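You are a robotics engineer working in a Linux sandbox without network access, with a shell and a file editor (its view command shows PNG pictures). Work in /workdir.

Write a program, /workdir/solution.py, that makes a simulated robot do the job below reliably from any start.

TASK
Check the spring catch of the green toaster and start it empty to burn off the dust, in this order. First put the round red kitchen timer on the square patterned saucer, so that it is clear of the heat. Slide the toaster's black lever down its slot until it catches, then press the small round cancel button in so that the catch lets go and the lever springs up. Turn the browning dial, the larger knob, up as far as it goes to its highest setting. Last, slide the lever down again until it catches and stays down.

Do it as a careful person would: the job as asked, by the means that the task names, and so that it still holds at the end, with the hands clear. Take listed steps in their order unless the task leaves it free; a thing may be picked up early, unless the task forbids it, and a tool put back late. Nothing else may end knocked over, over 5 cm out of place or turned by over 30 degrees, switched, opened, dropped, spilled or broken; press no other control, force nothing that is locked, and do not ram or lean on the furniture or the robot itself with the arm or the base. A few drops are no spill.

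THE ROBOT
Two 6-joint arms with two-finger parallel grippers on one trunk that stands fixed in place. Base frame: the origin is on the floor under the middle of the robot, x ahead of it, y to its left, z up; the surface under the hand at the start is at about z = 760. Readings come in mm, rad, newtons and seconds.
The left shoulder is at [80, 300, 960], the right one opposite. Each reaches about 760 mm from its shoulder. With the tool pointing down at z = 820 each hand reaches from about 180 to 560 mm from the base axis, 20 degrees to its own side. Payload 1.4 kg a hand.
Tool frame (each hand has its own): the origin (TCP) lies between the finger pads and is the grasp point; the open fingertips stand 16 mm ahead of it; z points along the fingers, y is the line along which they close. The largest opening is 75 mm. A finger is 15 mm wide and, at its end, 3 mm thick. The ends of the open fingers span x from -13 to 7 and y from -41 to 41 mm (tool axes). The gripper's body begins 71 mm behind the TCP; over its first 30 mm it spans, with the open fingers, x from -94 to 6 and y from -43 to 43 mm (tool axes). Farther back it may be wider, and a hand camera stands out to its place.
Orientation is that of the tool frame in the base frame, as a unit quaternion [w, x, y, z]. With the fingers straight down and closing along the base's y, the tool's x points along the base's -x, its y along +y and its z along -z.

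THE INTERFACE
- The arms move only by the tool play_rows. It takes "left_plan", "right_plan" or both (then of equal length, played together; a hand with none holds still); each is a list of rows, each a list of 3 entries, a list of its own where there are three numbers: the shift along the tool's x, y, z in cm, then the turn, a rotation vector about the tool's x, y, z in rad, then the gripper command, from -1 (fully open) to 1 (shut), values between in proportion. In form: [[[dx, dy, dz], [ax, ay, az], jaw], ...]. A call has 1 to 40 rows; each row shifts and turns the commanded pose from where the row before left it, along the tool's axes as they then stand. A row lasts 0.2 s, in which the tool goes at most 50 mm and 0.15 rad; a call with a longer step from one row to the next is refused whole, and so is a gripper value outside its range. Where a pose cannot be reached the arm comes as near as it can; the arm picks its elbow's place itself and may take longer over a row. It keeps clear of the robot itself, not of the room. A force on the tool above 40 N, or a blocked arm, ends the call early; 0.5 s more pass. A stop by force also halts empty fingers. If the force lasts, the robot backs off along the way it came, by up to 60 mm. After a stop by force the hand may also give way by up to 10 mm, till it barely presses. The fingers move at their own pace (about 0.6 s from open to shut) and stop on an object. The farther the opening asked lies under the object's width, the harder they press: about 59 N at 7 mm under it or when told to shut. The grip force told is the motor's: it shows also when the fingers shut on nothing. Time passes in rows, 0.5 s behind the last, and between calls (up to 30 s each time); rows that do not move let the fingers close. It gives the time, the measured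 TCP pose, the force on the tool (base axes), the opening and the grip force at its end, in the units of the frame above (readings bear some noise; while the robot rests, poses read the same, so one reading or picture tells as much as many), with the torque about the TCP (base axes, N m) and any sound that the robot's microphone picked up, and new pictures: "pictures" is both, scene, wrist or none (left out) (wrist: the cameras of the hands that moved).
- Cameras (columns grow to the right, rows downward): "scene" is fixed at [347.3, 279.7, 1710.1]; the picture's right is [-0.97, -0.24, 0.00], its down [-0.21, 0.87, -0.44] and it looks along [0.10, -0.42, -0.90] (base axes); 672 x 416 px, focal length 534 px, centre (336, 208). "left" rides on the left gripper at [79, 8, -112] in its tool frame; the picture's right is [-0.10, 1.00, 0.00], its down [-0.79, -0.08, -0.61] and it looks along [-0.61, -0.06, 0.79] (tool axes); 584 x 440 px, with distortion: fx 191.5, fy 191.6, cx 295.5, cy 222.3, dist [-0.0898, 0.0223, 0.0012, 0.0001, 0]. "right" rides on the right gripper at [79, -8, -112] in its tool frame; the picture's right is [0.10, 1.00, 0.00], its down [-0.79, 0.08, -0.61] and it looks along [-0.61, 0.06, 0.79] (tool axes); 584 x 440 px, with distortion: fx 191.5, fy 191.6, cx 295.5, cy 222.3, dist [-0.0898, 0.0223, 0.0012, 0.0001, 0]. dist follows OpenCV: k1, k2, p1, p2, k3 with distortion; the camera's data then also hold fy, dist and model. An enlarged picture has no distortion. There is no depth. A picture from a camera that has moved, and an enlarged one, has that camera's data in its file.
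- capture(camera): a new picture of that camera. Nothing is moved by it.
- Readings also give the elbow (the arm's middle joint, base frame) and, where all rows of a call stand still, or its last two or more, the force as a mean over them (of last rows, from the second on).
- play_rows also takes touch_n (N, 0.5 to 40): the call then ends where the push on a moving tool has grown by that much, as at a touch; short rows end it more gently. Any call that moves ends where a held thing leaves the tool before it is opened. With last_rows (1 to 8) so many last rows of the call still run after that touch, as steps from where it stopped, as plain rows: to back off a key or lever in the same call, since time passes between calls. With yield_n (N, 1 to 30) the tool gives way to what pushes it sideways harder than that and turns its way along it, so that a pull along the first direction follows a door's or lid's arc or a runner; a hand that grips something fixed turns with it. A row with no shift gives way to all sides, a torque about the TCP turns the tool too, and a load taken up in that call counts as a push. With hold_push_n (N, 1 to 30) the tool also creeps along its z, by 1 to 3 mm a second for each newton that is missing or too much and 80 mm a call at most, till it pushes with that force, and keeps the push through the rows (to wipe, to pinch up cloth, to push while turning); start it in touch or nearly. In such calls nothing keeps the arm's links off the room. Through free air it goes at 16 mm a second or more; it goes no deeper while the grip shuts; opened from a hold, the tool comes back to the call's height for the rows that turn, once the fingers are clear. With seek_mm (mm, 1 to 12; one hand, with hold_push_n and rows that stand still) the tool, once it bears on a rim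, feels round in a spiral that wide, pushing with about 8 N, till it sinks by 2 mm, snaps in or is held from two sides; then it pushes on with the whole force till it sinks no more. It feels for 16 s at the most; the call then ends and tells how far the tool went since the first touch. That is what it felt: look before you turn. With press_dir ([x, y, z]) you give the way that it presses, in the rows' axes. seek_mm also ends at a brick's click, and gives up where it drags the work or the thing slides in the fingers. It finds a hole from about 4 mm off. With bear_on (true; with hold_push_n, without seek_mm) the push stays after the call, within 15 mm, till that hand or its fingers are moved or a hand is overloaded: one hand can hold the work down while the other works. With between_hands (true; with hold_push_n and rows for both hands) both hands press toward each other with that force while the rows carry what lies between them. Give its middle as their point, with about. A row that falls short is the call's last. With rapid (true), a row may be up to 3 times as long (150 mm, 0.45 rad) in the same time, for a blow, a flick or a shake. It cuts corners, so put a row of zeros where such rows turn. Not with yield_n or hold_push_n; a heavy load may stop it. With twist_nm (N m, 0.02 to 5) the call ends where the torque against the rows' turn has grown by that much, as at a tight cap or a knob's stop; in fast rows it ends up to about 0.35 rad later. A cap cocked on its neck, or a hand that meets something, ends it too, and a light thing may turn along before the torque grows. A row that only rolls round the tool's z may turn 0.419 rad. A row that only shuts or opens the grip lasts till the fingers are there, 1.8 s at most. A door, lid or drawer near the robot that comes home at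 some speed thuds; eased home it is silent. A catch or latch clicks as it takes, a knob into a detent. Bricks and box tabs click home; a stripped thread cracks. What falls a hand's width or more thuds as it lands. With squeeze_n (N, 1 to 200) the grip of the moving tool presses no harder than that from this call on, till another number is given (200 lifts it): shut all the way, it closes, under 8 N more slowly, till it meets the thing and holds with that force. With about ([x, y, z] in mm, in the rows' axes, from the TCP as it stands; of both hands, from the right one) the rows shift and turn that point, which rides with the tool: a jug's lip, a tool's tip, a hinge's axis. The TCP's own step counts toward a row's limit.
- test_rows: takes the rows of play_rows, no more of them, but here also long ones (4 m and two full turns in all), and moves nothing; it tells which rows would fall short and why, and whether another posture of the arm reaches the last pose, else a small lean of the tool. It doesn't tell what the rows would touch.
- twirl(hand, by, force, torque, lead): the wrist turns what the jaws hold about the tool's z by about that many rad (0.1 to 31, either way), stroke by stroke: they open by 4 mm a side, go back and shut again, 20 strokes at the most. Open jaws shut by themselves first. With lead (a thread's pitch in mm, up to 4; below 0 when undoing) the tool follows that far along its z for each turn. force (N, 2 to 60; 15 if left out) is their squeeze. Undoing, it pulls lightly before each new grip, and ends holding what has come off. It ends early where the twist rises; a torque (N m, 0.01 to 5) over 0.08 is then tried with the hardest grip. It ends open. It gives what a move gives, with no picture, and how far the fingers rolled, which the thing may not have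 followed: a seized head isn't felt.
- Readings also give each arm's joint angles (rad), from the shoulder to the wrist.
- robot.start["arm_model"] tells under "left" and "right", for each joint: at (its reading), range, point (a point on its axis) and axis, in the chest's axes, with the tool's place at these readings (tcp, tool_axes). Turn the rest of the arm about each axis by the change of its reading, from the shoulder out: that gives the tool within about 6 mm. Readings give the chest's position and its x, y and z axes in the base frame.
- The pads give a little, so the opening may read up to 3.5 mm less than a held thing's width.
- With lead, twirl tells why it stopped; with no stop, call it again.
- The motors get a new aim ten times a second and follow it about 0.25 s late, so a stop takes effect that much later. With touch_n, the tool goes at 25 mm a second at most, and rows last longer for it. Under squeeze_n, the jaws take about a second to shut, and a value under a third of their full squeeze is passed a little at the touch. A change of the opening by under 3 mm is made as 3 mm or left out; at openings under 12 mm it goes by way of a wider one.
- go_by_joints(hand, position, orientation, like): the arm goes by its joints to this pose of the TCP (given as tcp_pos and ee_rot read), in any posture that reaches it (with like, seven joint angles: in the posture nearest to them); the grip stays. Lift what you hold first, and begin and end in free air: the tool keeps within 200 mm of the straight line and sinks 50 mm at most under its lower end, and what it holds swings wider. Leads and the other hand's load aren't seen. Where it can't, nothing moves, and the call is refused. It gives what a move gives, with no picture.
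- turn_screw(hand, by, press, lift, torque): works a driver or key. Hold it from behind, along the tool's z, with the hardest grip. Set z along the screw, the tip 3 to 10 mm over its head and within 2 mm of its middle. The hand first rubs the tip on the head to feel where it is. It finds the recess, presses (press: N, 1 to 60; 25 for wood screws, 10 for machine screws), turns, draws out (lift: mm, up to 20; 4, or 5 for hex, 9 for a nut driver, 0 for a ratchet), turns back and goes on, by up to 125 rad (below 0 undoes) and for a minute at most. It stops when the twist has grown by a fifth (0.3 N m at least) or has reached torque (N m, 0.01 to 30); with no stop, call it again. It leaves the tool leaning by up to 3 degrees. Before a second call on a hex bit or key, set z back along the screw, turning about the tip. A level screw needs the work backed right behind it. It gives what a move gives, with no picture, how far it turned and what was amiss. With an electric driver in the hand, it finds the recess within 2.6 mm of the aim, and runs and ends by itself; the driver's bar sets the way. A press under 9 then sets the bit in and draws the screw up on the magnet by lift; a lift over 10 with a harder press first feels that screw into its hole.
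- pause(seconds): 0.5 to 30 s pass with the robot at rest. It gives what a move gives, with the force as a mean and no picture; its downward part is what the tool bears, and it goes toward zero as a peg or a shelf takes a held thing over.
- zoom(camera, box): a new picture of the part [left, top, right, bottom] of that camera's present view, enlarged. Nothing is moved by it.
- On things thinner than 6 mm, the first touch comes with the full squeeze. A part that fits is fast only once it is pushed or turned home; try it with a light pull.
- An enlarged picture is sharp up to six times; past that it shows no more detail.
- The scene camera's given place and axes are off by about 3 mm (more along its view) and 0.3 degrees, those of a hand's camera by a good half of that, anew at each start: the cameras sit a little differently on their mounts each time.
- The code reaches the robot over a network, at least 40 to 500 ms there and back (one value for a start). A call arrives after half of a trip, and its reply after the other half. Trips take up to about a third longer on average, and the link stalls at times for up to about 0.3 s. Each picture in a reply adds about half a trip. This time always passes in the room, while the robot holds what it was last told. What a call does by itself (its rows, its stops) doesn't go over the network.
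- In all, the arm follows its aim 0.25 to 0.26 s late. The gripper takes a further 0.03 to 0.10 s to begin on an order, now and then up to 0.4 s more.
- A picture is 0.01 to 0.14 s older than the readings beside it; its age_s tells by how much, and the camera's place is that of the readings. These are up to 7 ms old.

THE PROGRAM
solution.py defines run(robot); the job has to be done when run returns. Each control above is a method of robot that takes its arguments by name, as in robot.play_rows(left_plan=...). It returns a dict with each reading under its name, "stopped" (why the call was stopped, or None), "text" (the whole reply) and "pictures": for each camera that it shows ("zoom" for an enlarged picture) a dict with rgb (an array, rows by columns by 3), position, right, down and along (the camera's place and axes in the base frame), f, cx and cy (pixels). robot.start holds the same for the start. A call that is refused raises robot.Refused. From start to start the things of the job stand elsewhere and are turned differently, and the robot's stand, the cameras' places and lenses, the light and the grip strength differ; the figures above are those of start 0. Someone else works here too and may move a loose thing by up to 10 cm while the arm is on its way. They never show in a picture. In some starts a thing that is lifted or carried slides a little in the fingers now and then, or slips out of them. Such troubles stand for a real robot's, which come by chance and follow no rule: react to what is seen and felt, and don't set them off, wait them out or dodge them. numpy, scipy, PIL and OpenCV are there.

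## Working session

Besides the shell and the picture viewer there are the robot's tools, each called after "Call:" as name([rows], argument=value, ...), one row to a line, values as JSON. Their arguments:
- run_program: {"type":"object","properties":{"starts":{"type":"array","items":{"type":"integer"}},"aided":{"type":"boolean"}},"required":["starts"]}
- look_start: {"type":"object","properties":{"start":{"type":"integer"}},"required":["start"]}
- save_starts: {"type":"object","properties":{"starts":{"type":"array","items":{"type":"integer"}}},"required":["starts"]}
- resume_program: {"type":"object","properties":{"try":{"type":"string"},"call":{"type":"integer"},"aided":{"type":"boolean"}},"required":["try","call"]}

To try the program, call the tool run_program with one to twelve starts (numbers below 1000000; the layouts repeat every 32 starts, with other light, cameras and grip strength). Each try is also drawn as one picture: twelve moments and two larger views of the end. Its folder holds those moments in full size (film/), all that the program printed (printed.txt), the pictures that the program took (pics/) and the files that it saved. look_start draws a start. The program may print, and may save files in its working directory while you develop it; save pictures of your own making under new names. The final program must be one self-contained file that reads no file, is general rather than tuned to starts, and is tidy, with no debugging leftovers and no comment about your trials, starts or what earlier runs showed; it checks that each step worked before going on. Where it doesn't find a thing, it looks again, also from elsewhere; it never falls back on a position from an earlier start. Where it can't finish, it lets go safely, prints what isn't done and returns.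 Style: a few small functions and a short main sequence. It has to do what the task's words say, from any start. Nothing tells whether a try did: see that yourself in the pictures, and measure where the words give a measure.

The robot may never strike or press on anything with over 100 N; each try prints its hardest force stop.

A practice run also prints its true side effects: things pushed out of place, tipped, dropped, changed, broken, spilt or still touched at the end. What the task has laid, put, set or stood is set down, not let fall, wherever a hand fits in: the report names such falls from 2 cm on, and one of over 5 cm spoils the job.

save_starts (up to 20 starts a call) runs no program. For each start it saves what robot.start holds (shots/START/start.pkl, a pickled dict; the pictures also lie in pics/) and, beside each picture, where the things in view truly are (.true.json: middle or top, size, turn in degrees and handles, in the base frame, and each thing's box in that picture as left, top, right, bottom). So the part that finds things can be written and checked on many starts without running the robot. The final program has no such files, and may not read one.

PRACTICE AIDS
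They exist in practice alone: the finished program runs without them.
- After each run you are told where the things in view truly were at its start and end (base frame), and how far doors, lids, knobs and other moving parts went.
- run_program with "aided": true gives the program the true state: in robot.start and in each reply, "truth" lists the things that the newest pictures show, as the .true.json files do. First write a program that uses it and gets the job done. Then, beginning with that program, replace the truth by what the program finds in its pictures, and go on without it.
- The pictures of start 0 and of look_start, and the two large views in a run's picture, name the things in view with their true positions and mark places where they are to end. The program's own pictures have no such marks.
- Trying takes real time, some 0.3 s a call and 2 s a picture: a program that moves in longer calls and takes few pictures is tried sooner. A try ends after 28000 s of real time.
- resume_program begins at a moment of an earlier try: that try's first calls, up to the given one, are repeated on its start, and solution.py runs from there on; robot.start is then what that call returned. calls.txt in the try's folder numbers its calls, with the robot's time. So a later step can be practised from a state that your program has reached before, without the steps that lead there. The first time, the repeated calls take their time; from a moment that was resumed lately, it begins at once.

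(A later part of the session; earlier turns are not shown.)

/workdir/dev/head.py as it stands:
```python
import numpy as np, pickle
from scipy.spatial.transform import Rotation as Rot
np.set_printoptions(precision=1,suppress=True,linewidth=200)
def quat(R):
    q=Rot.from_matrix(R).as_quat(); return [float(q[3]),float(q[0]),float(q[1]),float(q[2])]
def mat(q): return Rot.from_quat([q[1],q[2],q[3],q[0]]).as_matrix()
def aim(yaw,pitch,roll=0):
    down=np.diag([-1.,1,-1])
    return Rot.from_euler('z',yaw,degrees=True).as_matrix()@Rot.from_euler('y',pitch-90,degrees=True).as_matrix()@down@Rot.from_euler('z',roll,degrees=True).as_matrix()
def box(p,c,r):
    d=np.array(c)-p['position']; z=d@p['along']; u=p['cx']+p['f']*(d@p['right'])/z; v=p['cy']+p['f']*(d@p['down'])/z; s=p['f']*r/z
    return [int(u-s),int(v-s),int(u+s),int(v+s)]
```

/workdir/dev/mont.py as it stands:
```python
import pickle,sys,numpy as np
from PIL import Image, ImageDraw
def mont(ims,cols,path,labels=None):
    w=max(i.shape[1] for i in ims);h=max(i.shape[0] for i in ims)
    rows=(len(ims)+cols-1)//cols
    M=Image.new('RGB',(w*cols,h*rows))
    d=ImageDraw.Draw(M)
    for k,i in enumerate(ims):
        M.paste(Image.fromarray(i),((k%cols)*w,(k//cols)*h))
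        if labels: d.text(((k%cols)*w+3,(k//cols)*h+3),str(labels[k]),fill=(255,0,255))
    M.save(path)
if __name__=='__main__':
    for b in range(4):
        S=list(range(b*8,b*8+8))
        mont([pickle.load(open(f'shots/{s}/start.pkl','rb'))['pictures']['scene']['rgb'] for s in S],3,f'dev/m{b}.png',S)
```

```bash
cd /workdir; cut -c1-420 runs/004_start0/printed.txt | head -35; ls runs/004_start0/pics; cat > dev/show.py <<'E'
import sys; sys.path.insert(0,'/workdir/dev')
from mont import mont
import numpy as np,glob,os
from PIL import Image
run=glob.glob('/workdir/runs/'+sys.argv[1]+'*')[0]
names=sys.argv[3:]
fs=[]
for n in names: fs+=sorted(glob.glob(run+'/pics/'+n+'*.png')) if not n.startswith('f') else sorted(glob.glob(run+'/film/'+n[1:]+'*.png'))
mont([np.array(Image.open(f).convert('RGB')) for f in fs],int(sys.argv[2]),'/workdir/dev/a.png',[os.path.basename(f) for f in fs])
E
python3 dev/show.py 004 3 '*zoom'
```

```text
1 gbj 1.1 [438.8, -128.6, 903.0] [0.003, -0.003, 1.0, 0.002] [-10.1, -2.8, -2.5] 75.0 None
2 up2 1.9 [439.0, -128.7, 904.9] [0.003, -0.003, 1.0, 0.002] [-6.5, -2.0, -2.0] 75.0 None
3 up2 2.6 [438.1, -128.7, 905.6] [0.001, -0.003, 1.0, 0.001] [-5.0, -1.7, -1.0] 75.0 None
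4 up2 3.4 [438.2, -128.6, 906.9] [0.002, -0.003, 1.0, 0.001] [-5.6, -1.8, -1.3] 75.0 None
5 up2 4.1 [438.6, -128.9, 909.6] [0.002, -0.003, 1.0, 0.001] [-5.8, -1.4, -1.0] 75.0 None
6 up2 4.9 [438.6, -128.6, 912.2] [0.002, -0.003, 1.0, 0.001] [-5.5, -2.6, -1.6] 75.0 None
7 up2 5.7 [439.2, -128.9, 914.7] [0.003, -0.004, 1.0, 0.002] [-6.4, -2.6, -1.5] 75.0 None
8 up2 6.4 [438.5, -129.0, 915.6] [0.002, -0.003, 1.0, 0.001] [-5.1, -2.1, -2.2] 75.0 None
9 up2 7.2 [438.3, -129.3, 918.4] [0.002, -0.003, 1.0, 0.001] [-6.5, -2.0, -2.4] 75.0 None
10 dn2 7.9 [438.8, -129.0, 918.2] [0.003, -0.004, 1.0, 0.002] [-2.3, -1.6, -0.1] 75.0 None
11 dn2 8.7 [440.1, -128.5, 917.5] [0.004, -0.004, 1.0, 0.002] [-1.5, -0.3, 0.1] 75.0 None
12 dn2 9.5 [439.8, -128.4, 914.7] [0.004, -0.004, 1.0, 0.002] [-0.3, 0.1, 1.7] 75.0 None
13 dn2 10.2 [440.0, -128.6, 911.8] [0.004, -0.004, 1.0, 0.002] [1.8, 1.3, 2.3] 75.0 None
14 dn2 11.0 [440.4, -128.3, 911.5] [0.004, -0.004, 1.0, 0.003] [-1.4, 0.9, 1.6] 75.0 None
15 dn2 11.7 [440.2, -128.8, 909.4] [0.004, -0.003, 1.0, 0.002] [5.3, 2.2, 2.4] 75.0 None
16 dn2 12.5 [440.0, -128.8, 906.0] [0.004, -0.003, 1.0, 0.002] [0.7, 1.0, 1.2] 75.0 None
17 dn2 13.2 [439.5, -128.9, 903.7] [0.003, -0.003, 1.0, 0.002] [1.5, 0.5, 2.0] 75.0 None
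18 y2 14.0 [439.2, -128.5, 903.6] [0.003, -0.003, 1.0, 0.002] [-2.6, -0.5, 0.7] 75.0 None
19 y2 14.8 [438.6, -127.3, 902.6] [0.001, -0.003, 1.0, 0.001] [-5.3, -1.8, -1.4] 75.0 None
20 y2 15.5 [439.6, -125.7, 903.0] [0.002, -0.001, 1.0, 0.001] [-11.0, -6.2, -2.8] 75.0 None
21 y2 16.3 [439.1, -123.8, 903.7] [0.003, 0.0, 1.0, 0.002] [-9.6, -5.1, -2.7] 75.0 None
22 y2 17.0 [440.1, -121.5, 903.2] [0.003, 0.0, 1.0, 0.002] [-0.6, -0.8, -0.2] 75.0 None
23 y2 17.8 [440.5, -119.4, 902.6] [0.003, 0.0, 1.0, 0.002] [-10.0, -4.8, -2.0] 75.0 None
24 y-2 18.6 [441.1, -119.7, 902.8] [0.004, 0.0, 1.0, 0.002] [0.8, -0.3, 1.6] 75.0 None
25 y-2 19.3 [440.3, -121.1, 901.3] [0.001, 0.001, 1.0, 0.001] [2.6, 1.3, -0.6] 75.0 None
26 y-2 20.1 [440.4, -122.0, 901.2] [0.001, 0.002, 1.0, 0.001] [2.5, 2.2, 1.1] 75.0 None
27 y-2 20.8 [438.6, -123.2, 898.8] [-0.003, 0.001, 1.0, -0.001] [4.3, 3.9, 0.5] 75.0 None
28 y-2 21.6 [438.9, -125.1, 897.4] [-0.004, 0.001, 1.0, -0.001] [4.1, 2.4, 0.8] 75.0 None
29 y-2 22.4 [438.5, -127.8, 896.4] [-0.006, 0.001, 1.0, -0.002] [8.1, 3.1, 0.8] 75.0 None
30 up40 24.5 [439.5, -128.4, 939.7] [0.001, 0.001, 1.0, 0.001] [-4.0, -1.4, -2.7] 75.0 None
31 up40 26.1 [445.6, -126.2, 954.6] [0.017, 0.001, 1.0, 0.007] [4.1, 2.2, 0.9] 75.0 None
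32 dn40 28.2 [437.8, -129.1, 913.1] [-0.003, 0.001, 1.0, -0.001] [7.0, 2.7, 0.9] 75.0 None
33 dn40 30.4 [438.6, -128.8, 877.5] [0.002, 0.001, 1.0, 0.001] [2.1, 1.6, 0.8] 75.0 None
{'stopped': None, 'text': 'right hand would fall short: row 1 (row 1: joint 4 at its end (1 is at the shoulder); short by 341.0 mm and 0.0 rad; no clear posture reaches the last pose from here)', 'right hand would fall short': 'row 1 (row 1: joint 4 at its end (1 is at the shoulder); short by 341.0 mm and 0.0 rad; no clear posture reaches the last pose from here)', 'truth': [{'name': 'kitchen timer', 'centre': [593.0
34 gbj 31.9 [454.1, -0.2, 1097.3] [0.355, 0.355, 0.615, 0.608] [6.0, 1.6, -2.1] 75.0 None
000_left.json
000_left.png
000_right.json
000_right.png
000_scene.json
000_scene.png
041_right.json
041_right.png
041_scene.json
041_scene.png
042_zoom.json
042_zoom.png
043_zoom.json
043_zoom.png
044_zoom.json
044_zoom.png
046_zoom.json
046_zoom.png
048_right.json
048_right.png
048_scene.json
048_scene.png
049_zoom.json
049_zoom.png
050_zoom.json
050_zoom.png
```

View /workdir/dev/a.png

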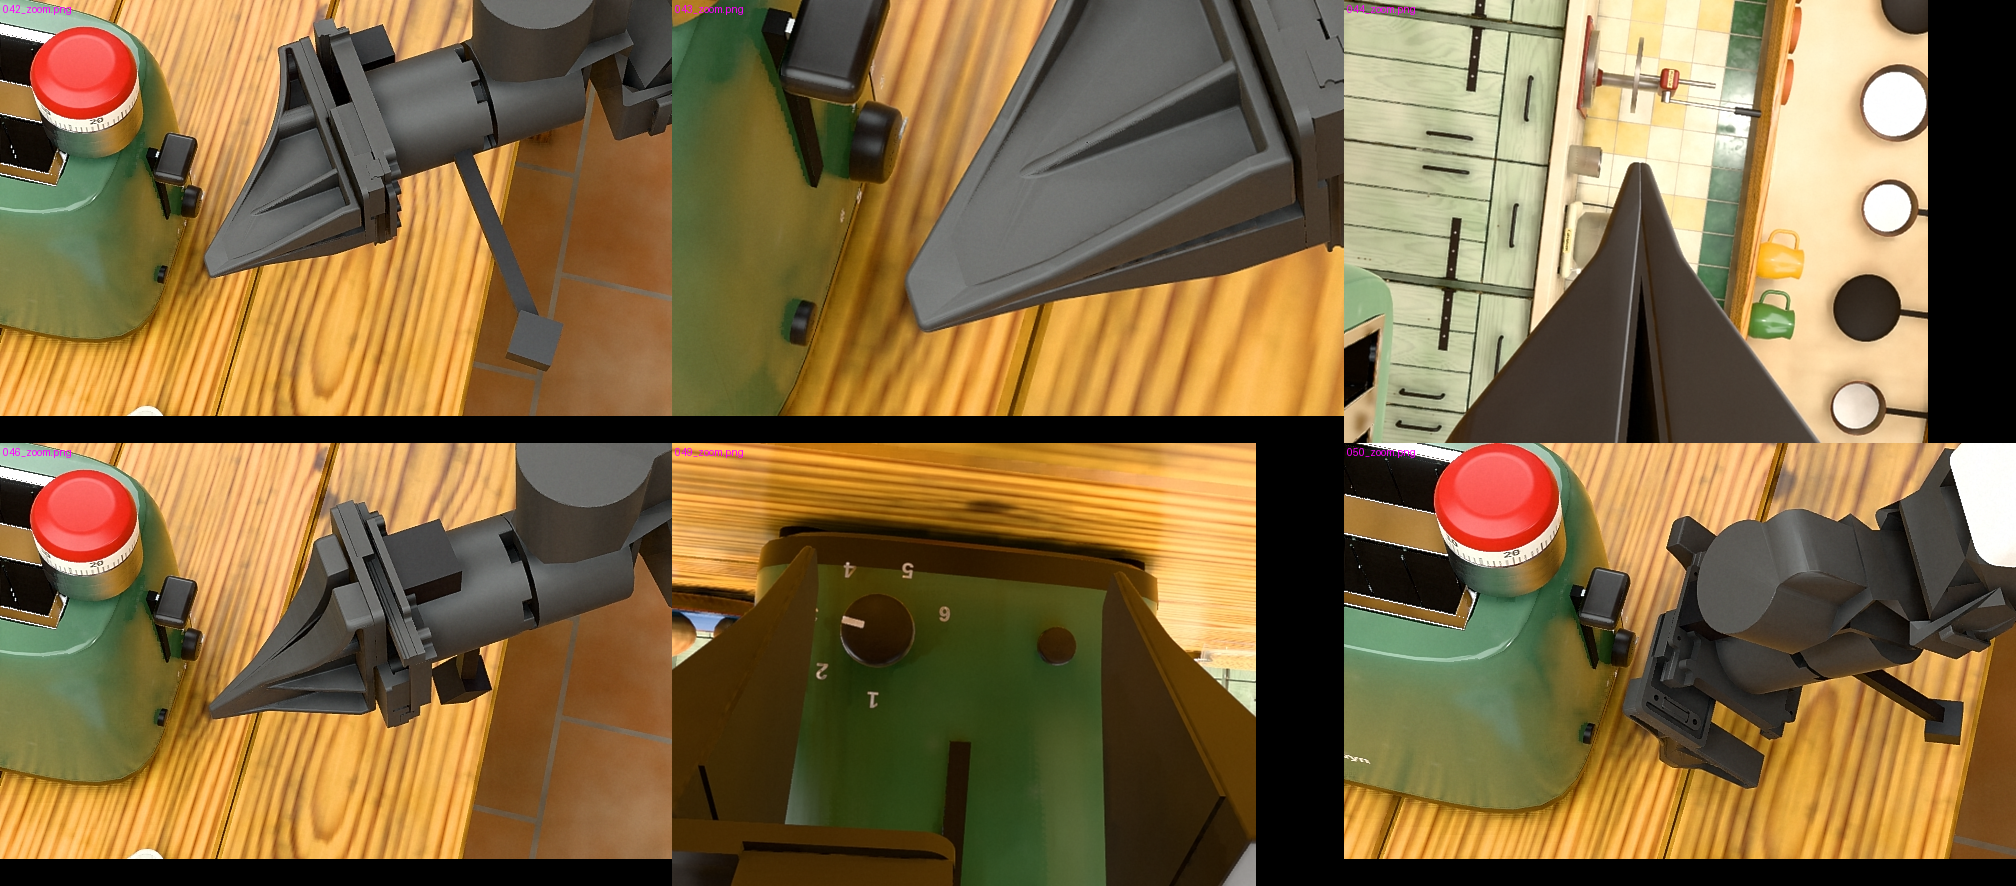

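```bash
cd /workdir; cat > dev/util.py <<'E'
import json,glob,numpy as np,cv2
from PIL import Image
np.set_printoptions(precision=1,suppress=True,linewidth=200)
def load(run,name):
    d=glob.glob('/workdir/runs/'+run+'*')[0] if not run.startswith('/') else run
    f=sorted(glob.glob(d+'/pics/'+name+'*.png'))[0]
    p=json.load(open(f[:-4]+'.json'))
    for k in('position','right','down','along'): p[k]=np.array(p[k],float)
    if 'dist' in p: p['dist']=np.array(p['dist'],float)
    p['rgb']=np.array(Image.open(f).convert('RGB'))
    return p
def proj(p,X):
    d=np.asarray(X,float)-p['position']; z=d@p['along']
    return np.stack([p['cx']+p['f']*(d@p['right'])/z,p['cy']+p['f']*(d@p['down'])/z],-1)
def ray(p,u,v):
    return p['along']+p['right']*(u-p['cx'])/p['f']+p['down']*(v-p['cy'])/p['f']
def hit(p,u,v,ax,val):
    r=ray(p,u,v); return p['position']+r*(val-p['position'][ax])/r[ax]
def draw(p,curves,scale=2,gain=1):
    im=cv2.resize(np.clip(p['rgb']*float(gain),0,255).astype(np.uint8),None,fx=scale,fy=scale,interpolation=cv2.INTER_CUBIC)
    for c in curves:
        uv=proj(p,c)*scale
        cv2.polylines(im,[np.round(uv*16).astype(np.int32)],True,(255,0,255),1,cv2.LINE_AA,4)
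    return im
t=np.linspace(0,2*np.pi,60)
def circx(c,r): return np.array(c)+r*np.stack([0*t,np.cos(t),np.sin(t)],1)
def circz(c,r): return np.array(c)+r*np.stack([np.cos(t),np.sin(t),0*t],1)
E
cat > dev/t1.py <<'E'
import sys; sys.path.insert(0,'dev')
from util import *
from mont import mont
C=[circx([557,-160,798],12),circx([546,-160,798],12),circx([553,-100,798],7),circx([557,-100,798],7),np.array([[557,-134,840],[557,-126,840],[557,-126,930],[557,-134,930]]),
np.array([[531,-149,930],[531,-111,930],[553,-111,930],[553,-149,930]]),circz([593,-130,950],31),circz([593,-130,984],31),circz([593,-130,998],31),circz([592,-130,1010],20)]
a=load('004','049');b=load('003','002')
mont([draw(a,C[:5],2,1.6),draw(b,C)],2,'dev/a.png')
print({k:v for k,v in a.items() if k!='rgb'})
E
python3 dev/t1.py
```

```text
{'position': array([ 359.5, -138.9,  817. ]), 'right': array([-0.1,  1. , -0.1]), 'down': array([0. , 0.1, 1. ]), 'along': array([ 1. ,  0.1, -0. ]), 'f': 589.4, 'cx': 293.6, 'cy': 196.9, 'age_s': 0.1}
```

View /workdir/dev/a.png

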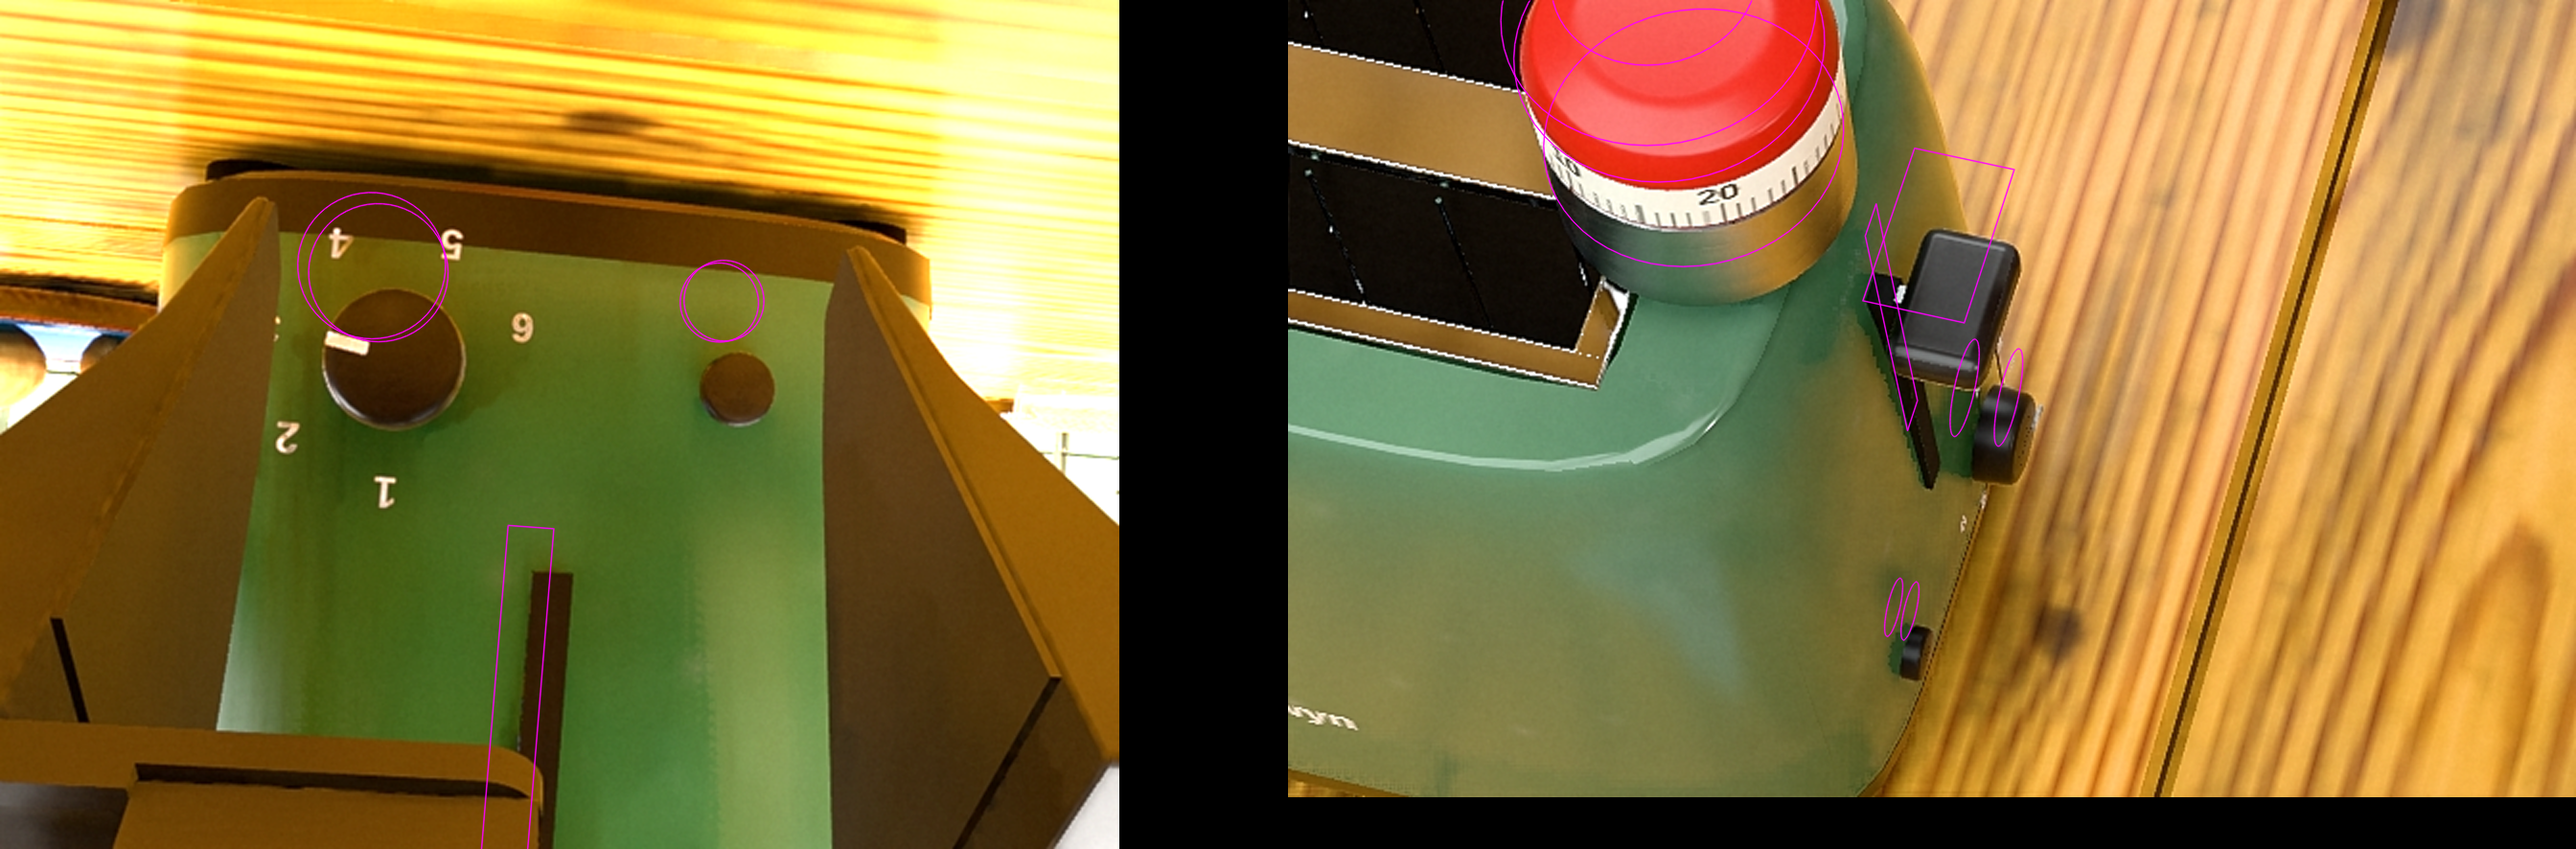

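```bash
cd /workdir; cat > dev/t2.py <<'E'
import sys,pickle; sys.path.insert(0,'dev')
from util import *
from mont import mont
from scipy.spatial.transform import Rotation as Rot
ims=[];
for s in range(32):
    d=pickle.load(open(f'shots/{s}/start.pkl','rb'))
    for h in ['right']:
        p=d['pictures'][h]; q=d[h+'_ee_rot']; R=Rot.from_quat(q[1:]+q[:1]).as_matrix(); T=np.array(d[h+'_tcp_pos'])
        X=np.array([[3,-37.5,16],[3,37.5,16]])@R.T+T
        C=np.array([p['right'],p['down'],p['along']])
        uv=cv2.projectPoints((X-p['position'])@C.T,np.zeros(3),np.zeros(3),np.array([[p['f'],0,p['cx']],[0,p['fy'],p['cy']],[0,0,1]]),p['dist'])[0][:,0]
        print(s,p['rgb'].shape,p['f'],p['cx'],p['cy'],p['dist'][:2]*100,(p['position']-T)@R,uv.ravel())
        c=np.round(uv.mean(0)).astype(int)
        im=cv2.resize(p['rgb'][c[1]-20:c[1]+30,c[0]-80:c[0]+80],None,fx=3,fy=3,interpolation=cv2.INTER_CUBIC)
        for u in uv: cv2.circle(im,tuple(np.round((u-c+[80,20])*3).astype(int).tolist()),2,(0,255,255),-1)
        ims.append(im)
mont(ims,4,'dev/a.png',list(range(32)))
E
python3 dev/t2.py
```

```text
0 (440, 584, 3) 191.5 295.5 222.3 [-9.   2.2] [  78.9   -8.1 -112.6] [247.5 194.9 343.1 203. ]
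1 (440, 584, 3) 191.5 295.5 222.3 [-9.   2.2] [  79.7   -8.  -112.3] [247.9 195.7 343.4 203.9]
2 (440, 584, 3) 191.5 295.5 222.3 [-9.   2.2] [  79.1   -7.8 -112.2] [247.1 194.8 342.9 202.9]
3 (440, 584, 3) 191.5 295.5 222.3 [-9.   2.2] [  78.6   -8.5 -112.4] [247.6 194.5 343.5 202.5]
4 (440, 584, 3) 191.5 295.5 222.3 [-9.   2.2] [  78.6   -7.9 -112.3] [247.6 194.6 343.4 202.9]
5 (440, 584, 3) 191.5 295.5 222.3 [-9.   2.2] [  78.6   -7.5 -112.3] [247.2 194.2 343.1 202.5]
6 (440, 584, 3) 191.5 295.5 222.3 [-9.   2.2] [  78.8   -8.4 -112.4] [248.5 194.8 344.2 202.8]
7 (440, 584, 3) 191.5 295.5 222.3 [-9.   2.2] [  78.8   -7.4 -112.2] [247.5 194.7 343.4 202.9]
8 (440, 584, 3) 191.5 295.5 222.3 [-9.   2.2] [  78.9   -8.2 -112.2] [247.9 194.9 343.7 203. ]
9 (440, 584, 3) 191.5 295.5 222.3 [-9.   2.2] [  78.4   -7.8 -112.5] [247.3 194.2 343.2 202.3]
10 (440, 584, 3) 191.5 295.5 222.3 [-9.   2.2] [  79.2   -7.3 -112.3] [247.  195.1 342.6 203.3]
11 (440, 584, 3) 191.5 295.5 222.3 [-9.   2.2] [  79.2   -7.4 -112.6] [247.1 194.8 342.6 203. ]
12 (440, 584, 3) 191.5 295.5 222.3 [-9.   2.2] [  79.1   -8.  -112.3] [247.7 195.  343.4 203. ]
13 (440, 584, 3) 191.5 295.5 222.3 [-9.   2.2] [  78.8   -7.1 -112.5] [247.  194.7 342.7 202.9]
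14 (440, 584, 3) 191.5 295.5 222.3 [-9.   2.2] [  79.4   -7.7 -112.5] [247.  195.4 342.5 203.5]
15 (440, 584, 3) 191.5 295.5 222.3 [-9.   2.2] [  79.4   -8.4 -112.7] [248.  195.  343.4 203. ]
16 (440, 584, 3) 191.5 295.5 222.3 [-9.   2.2] [  79.2   -7.9 -112.6] [247.7 195.1 343.3 203.1]
17 (440, 584, 3) 191.5 295.5 222.3 [-9.   2.2] [  78.5   -7.3 -112.6] [246.9 193.9 342.7 202.1]
18 (440, 584, 3) 191.5 295.5 222.3 [-9.   2.2] [  78.8   -8.5 -112.3] [248.1 195.2 343.8 203.2]
19 (440, 584, 3) 191.5 295.5 222.3 [-9.   2.2] [  79.6   -8.4 -112.4] [247.9 195.6 343.4 203.6]
20 (440, 584, 3) 191.5 295.5 222.3 [-9.   2.2] [  78.3   -8.1 -112.4] [247.3 194.5 343.3 202.5]
21 (440, 584, 3) 191.5 295.5 222.3 [-9.   2.2] [  78.4   -7.4 -112.2] [246.8 194.2 342.8 202.3]
22 (440, 584, 3) 191.5 295.5 222.3 [-9.   2.2] [  78.6   -7.7 -112.3] [247.3 194.4 343.2 202.5]
23 (440, 584, 3) 191.5 295.5 222.3 [-9.   2.2] [  79.2   -7.9 -112.3] [248.  195.6 343.6 203.5]
24 (440, 584, 3) 191.5 295.5 222.3 [-9.   2.2] [  79.2   -7.  -112.4] [246.6 195.2 342.2 203.4]
25 (440, 584, 3) 191.5 295.5 222.3 [-9.   2.2] [  79.4   -8.3 -112.5] [248.3 195.3 343.8 203.3]
26 (440, 584, 3) 191.5 295.5 222.3 [-9.   2.2] [  79.8   -7.7 -112.2] [246.9 195.8 342.3 204. ]
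27 (440, 584, 3) 191.5 295.5 222.3 [-9.   2.2] [  79.    -8.  -112.3] [247.5 195.1 343.2 203.2]
28 (440, 584, 3) 191.5 295.5 222.3 [-9.   2.2] [  78.4   -8.  -112.2] [247.5 194.5 343.5 202.6]
29 (440, 584, 3) 191.5 295.5 222.3 [-9.   2.2] [  79.3   -7.7 -112.4] [246.9 195.2 342.5 203.4]
30 (440, 584, 3) 191.5 295.5 222.3 [-9.   2.2] [  79.5   -8.  -112.3] [247.9 195.6 343.5 203.6]
31 (440, 584, 3) 191.5 295.5 222.3 [-9.   2.2] [  78.3   -8.1 -112.1] [247.2 194.6 343.3 202.8]
```

View /workdir/dev/a.png

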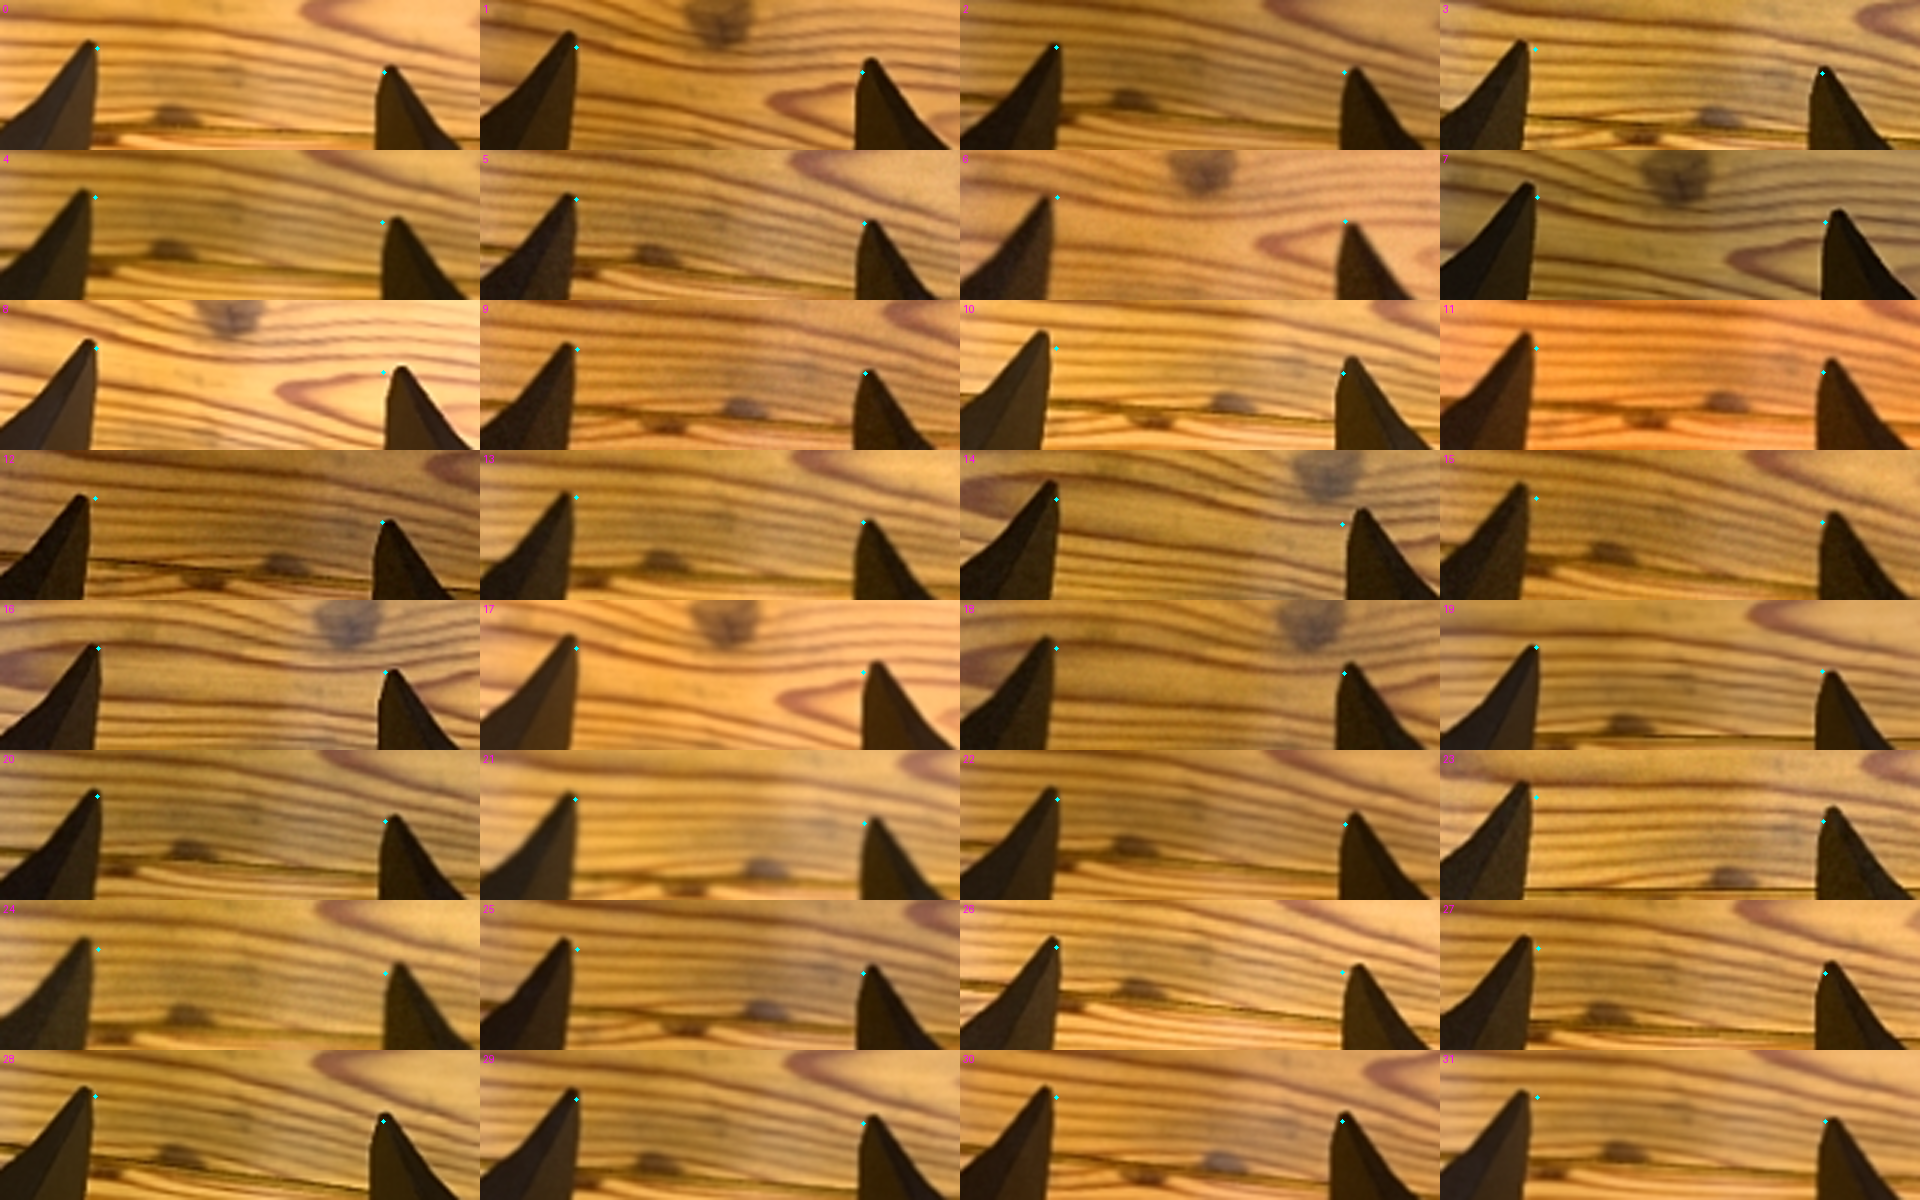

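```bash
cd /workdir; cat >> dev/head.py <<'E'
from scipy.spatial.transform import Slerp
class Arm:
    def __init__(s,robot,side,log):
        s.robot,s.side,s.log,s.jaw=robot,side,log,-1.0
        s.note(robot.start)
    def note(s,r):
        s.r=r; s.pos=np.array(r[s.side+'_tcp_pos']); s.rot=mat(r[s.side+'_ee_rot']); s.gap=r[s.side+'_finger_gap']; s.force=np.array(r[s.side+'_contact_force'])
        return r
    def follow(s,path,tag='',**o):
        rows=[];p,R=s.pos,s.rot
        for q,Q in path:
            rows.append([(R.T@(q-p)/10).tolist(),Rot.from_matrix(R.T@Q).as_rotvec().tolist(),s.jaw]);p,R=q,Q
        o.setdefault('pictures','none')
        r=s.note(s.robot.play_rows(**{s.side+'_plan':rows},**o))
        extra=[l for l in r['text'].split('\n') if not l.startswith(('left_','right_','chest','clock','left joints','right joints'))]
        print(f"{r['clock']:.1f}",s.side,tag,'pos',s.pos,'err',s.pos-p,np.degrees(Rot.from_matrix(s.rot@R.T).as_rotvec()),'F',s.force,'gap',s.gap,r['stopped'],extra)
        return r
    def move(s,pos,rot=None,step=25,tag='',**o):
        rot=s.rot if rot is None else rot; pos=np.array(pos,float)
        w=Rot.from_matrix(rot@s.rot.T).as_rotvec()
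        n=int(min(40,max(1,np.ceil(max(np.linalg.norm(pos-s.pos)/step,np.linalg.norm(w)/0.12)))))
        return s.follow([(s.pos+(pos-s.pos)*k/n,Rot.from_rotvec(w*k/n).as_matrix()@s.rot) for k in range(1,n+1)],tag,**o)
    def grip(s,gap,**o):
        s.jaw=float(1-gap/37.5); return s.follow([(s.pos,s.rot)],'grip',**o)
    def zoom(s,box,tag):
        p=s.robot.zoom(camera=s.side,box=box)['pictures']['zoom']
        p.update(tag=tag,tcp=s.pos,rot=s.rot,side=s.side,gap=s.gap,joints=s.r[s.side+'_joint angles']); s.log.append(p); return p
E
cat dev/head.py > solution.py; cat >> solution.py <<'E'
def run(robot):
    log=[]
    T={t['name']:t for t in robot.start['truth']}
    c=np.array(T['toaster']['centre']); F=np.array([c[0]-135,c[1],760.])
    tm=np.array(T['kitchen timer']['centre']); sc=np.array(T['square patterned saucer']['centre'])
    p=robot.start['pictures']['scene']
    for tag,X,r in (('timer',tm+[0,0,35],70),('saucer',sc,100)):
        z=robot.zoom(camera='scene',box=box(p,X,r))['pictures']['zoom']; z['tag']='scene_'+tag; log.append(z)
    A=Arm(robot,'right',log); B=Arm(robot,'left',log)
    big=[185,70,405,300]; small=[205,120,385,270]
    A.zoom(small,'tips')
    A.move(F+[-100,0,150],aim(0,40)); A.zoom(big,'survey')
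    A.move(F+[-45,30,72],aim(0,35)); A.zoom(small,'button')
    A.move(F+[-45,-30,72],aim(0,32)); A.zoom(small,'dial')
    A.move(F+[-45,-30,45],Rot.from_euler('x',30,degrees=True).as_matrix()@aim(0,30)); A.zoom(small,'dial30')
    A.move(F+[-100,-30,100],aim(0,35))
    A.move(F+[-60,0,205],aim(0,35)); A.zoom(big,'lever')
    for X,sy in ((A,-300),(B,300)):
        yaw=np.degrees(np.arctan2(tm[1]-sy,tm[0]-60)); u=np.array([np.cos(np.radians(yaw)),np.sin(np.radians(yaw)),0])
        th=35 if X is A else 24
        X.move(tm-110*u+[0,0,45],aim(yaw,th)); X.zoom(big,'timer_far')
        X.move(tm-65*u+[0,0,20],aim(yaw,th)); X.zoom(big,'timer_near')
        if X is A: A.move([400,-300,950],aim(0,50))
    yaw=np.degrees(np.arctan2(sc[1]-300,sc[0]-60)); u=np.array([np.cos(np.radians(yaw)),np.sin(np.radians(yaw)),0])
    B.move(sc-50*u+[0,0,230],aim(yaw,30))
    B.move(sc-40*u+[0,0,110],aim(yaw,33)); B.zoom([165,40,425,260],'saucer')
    pickle.dump(dict(log=log,truth=T),open('log.pkl','wb'))
E
```

```text
(no output)
```

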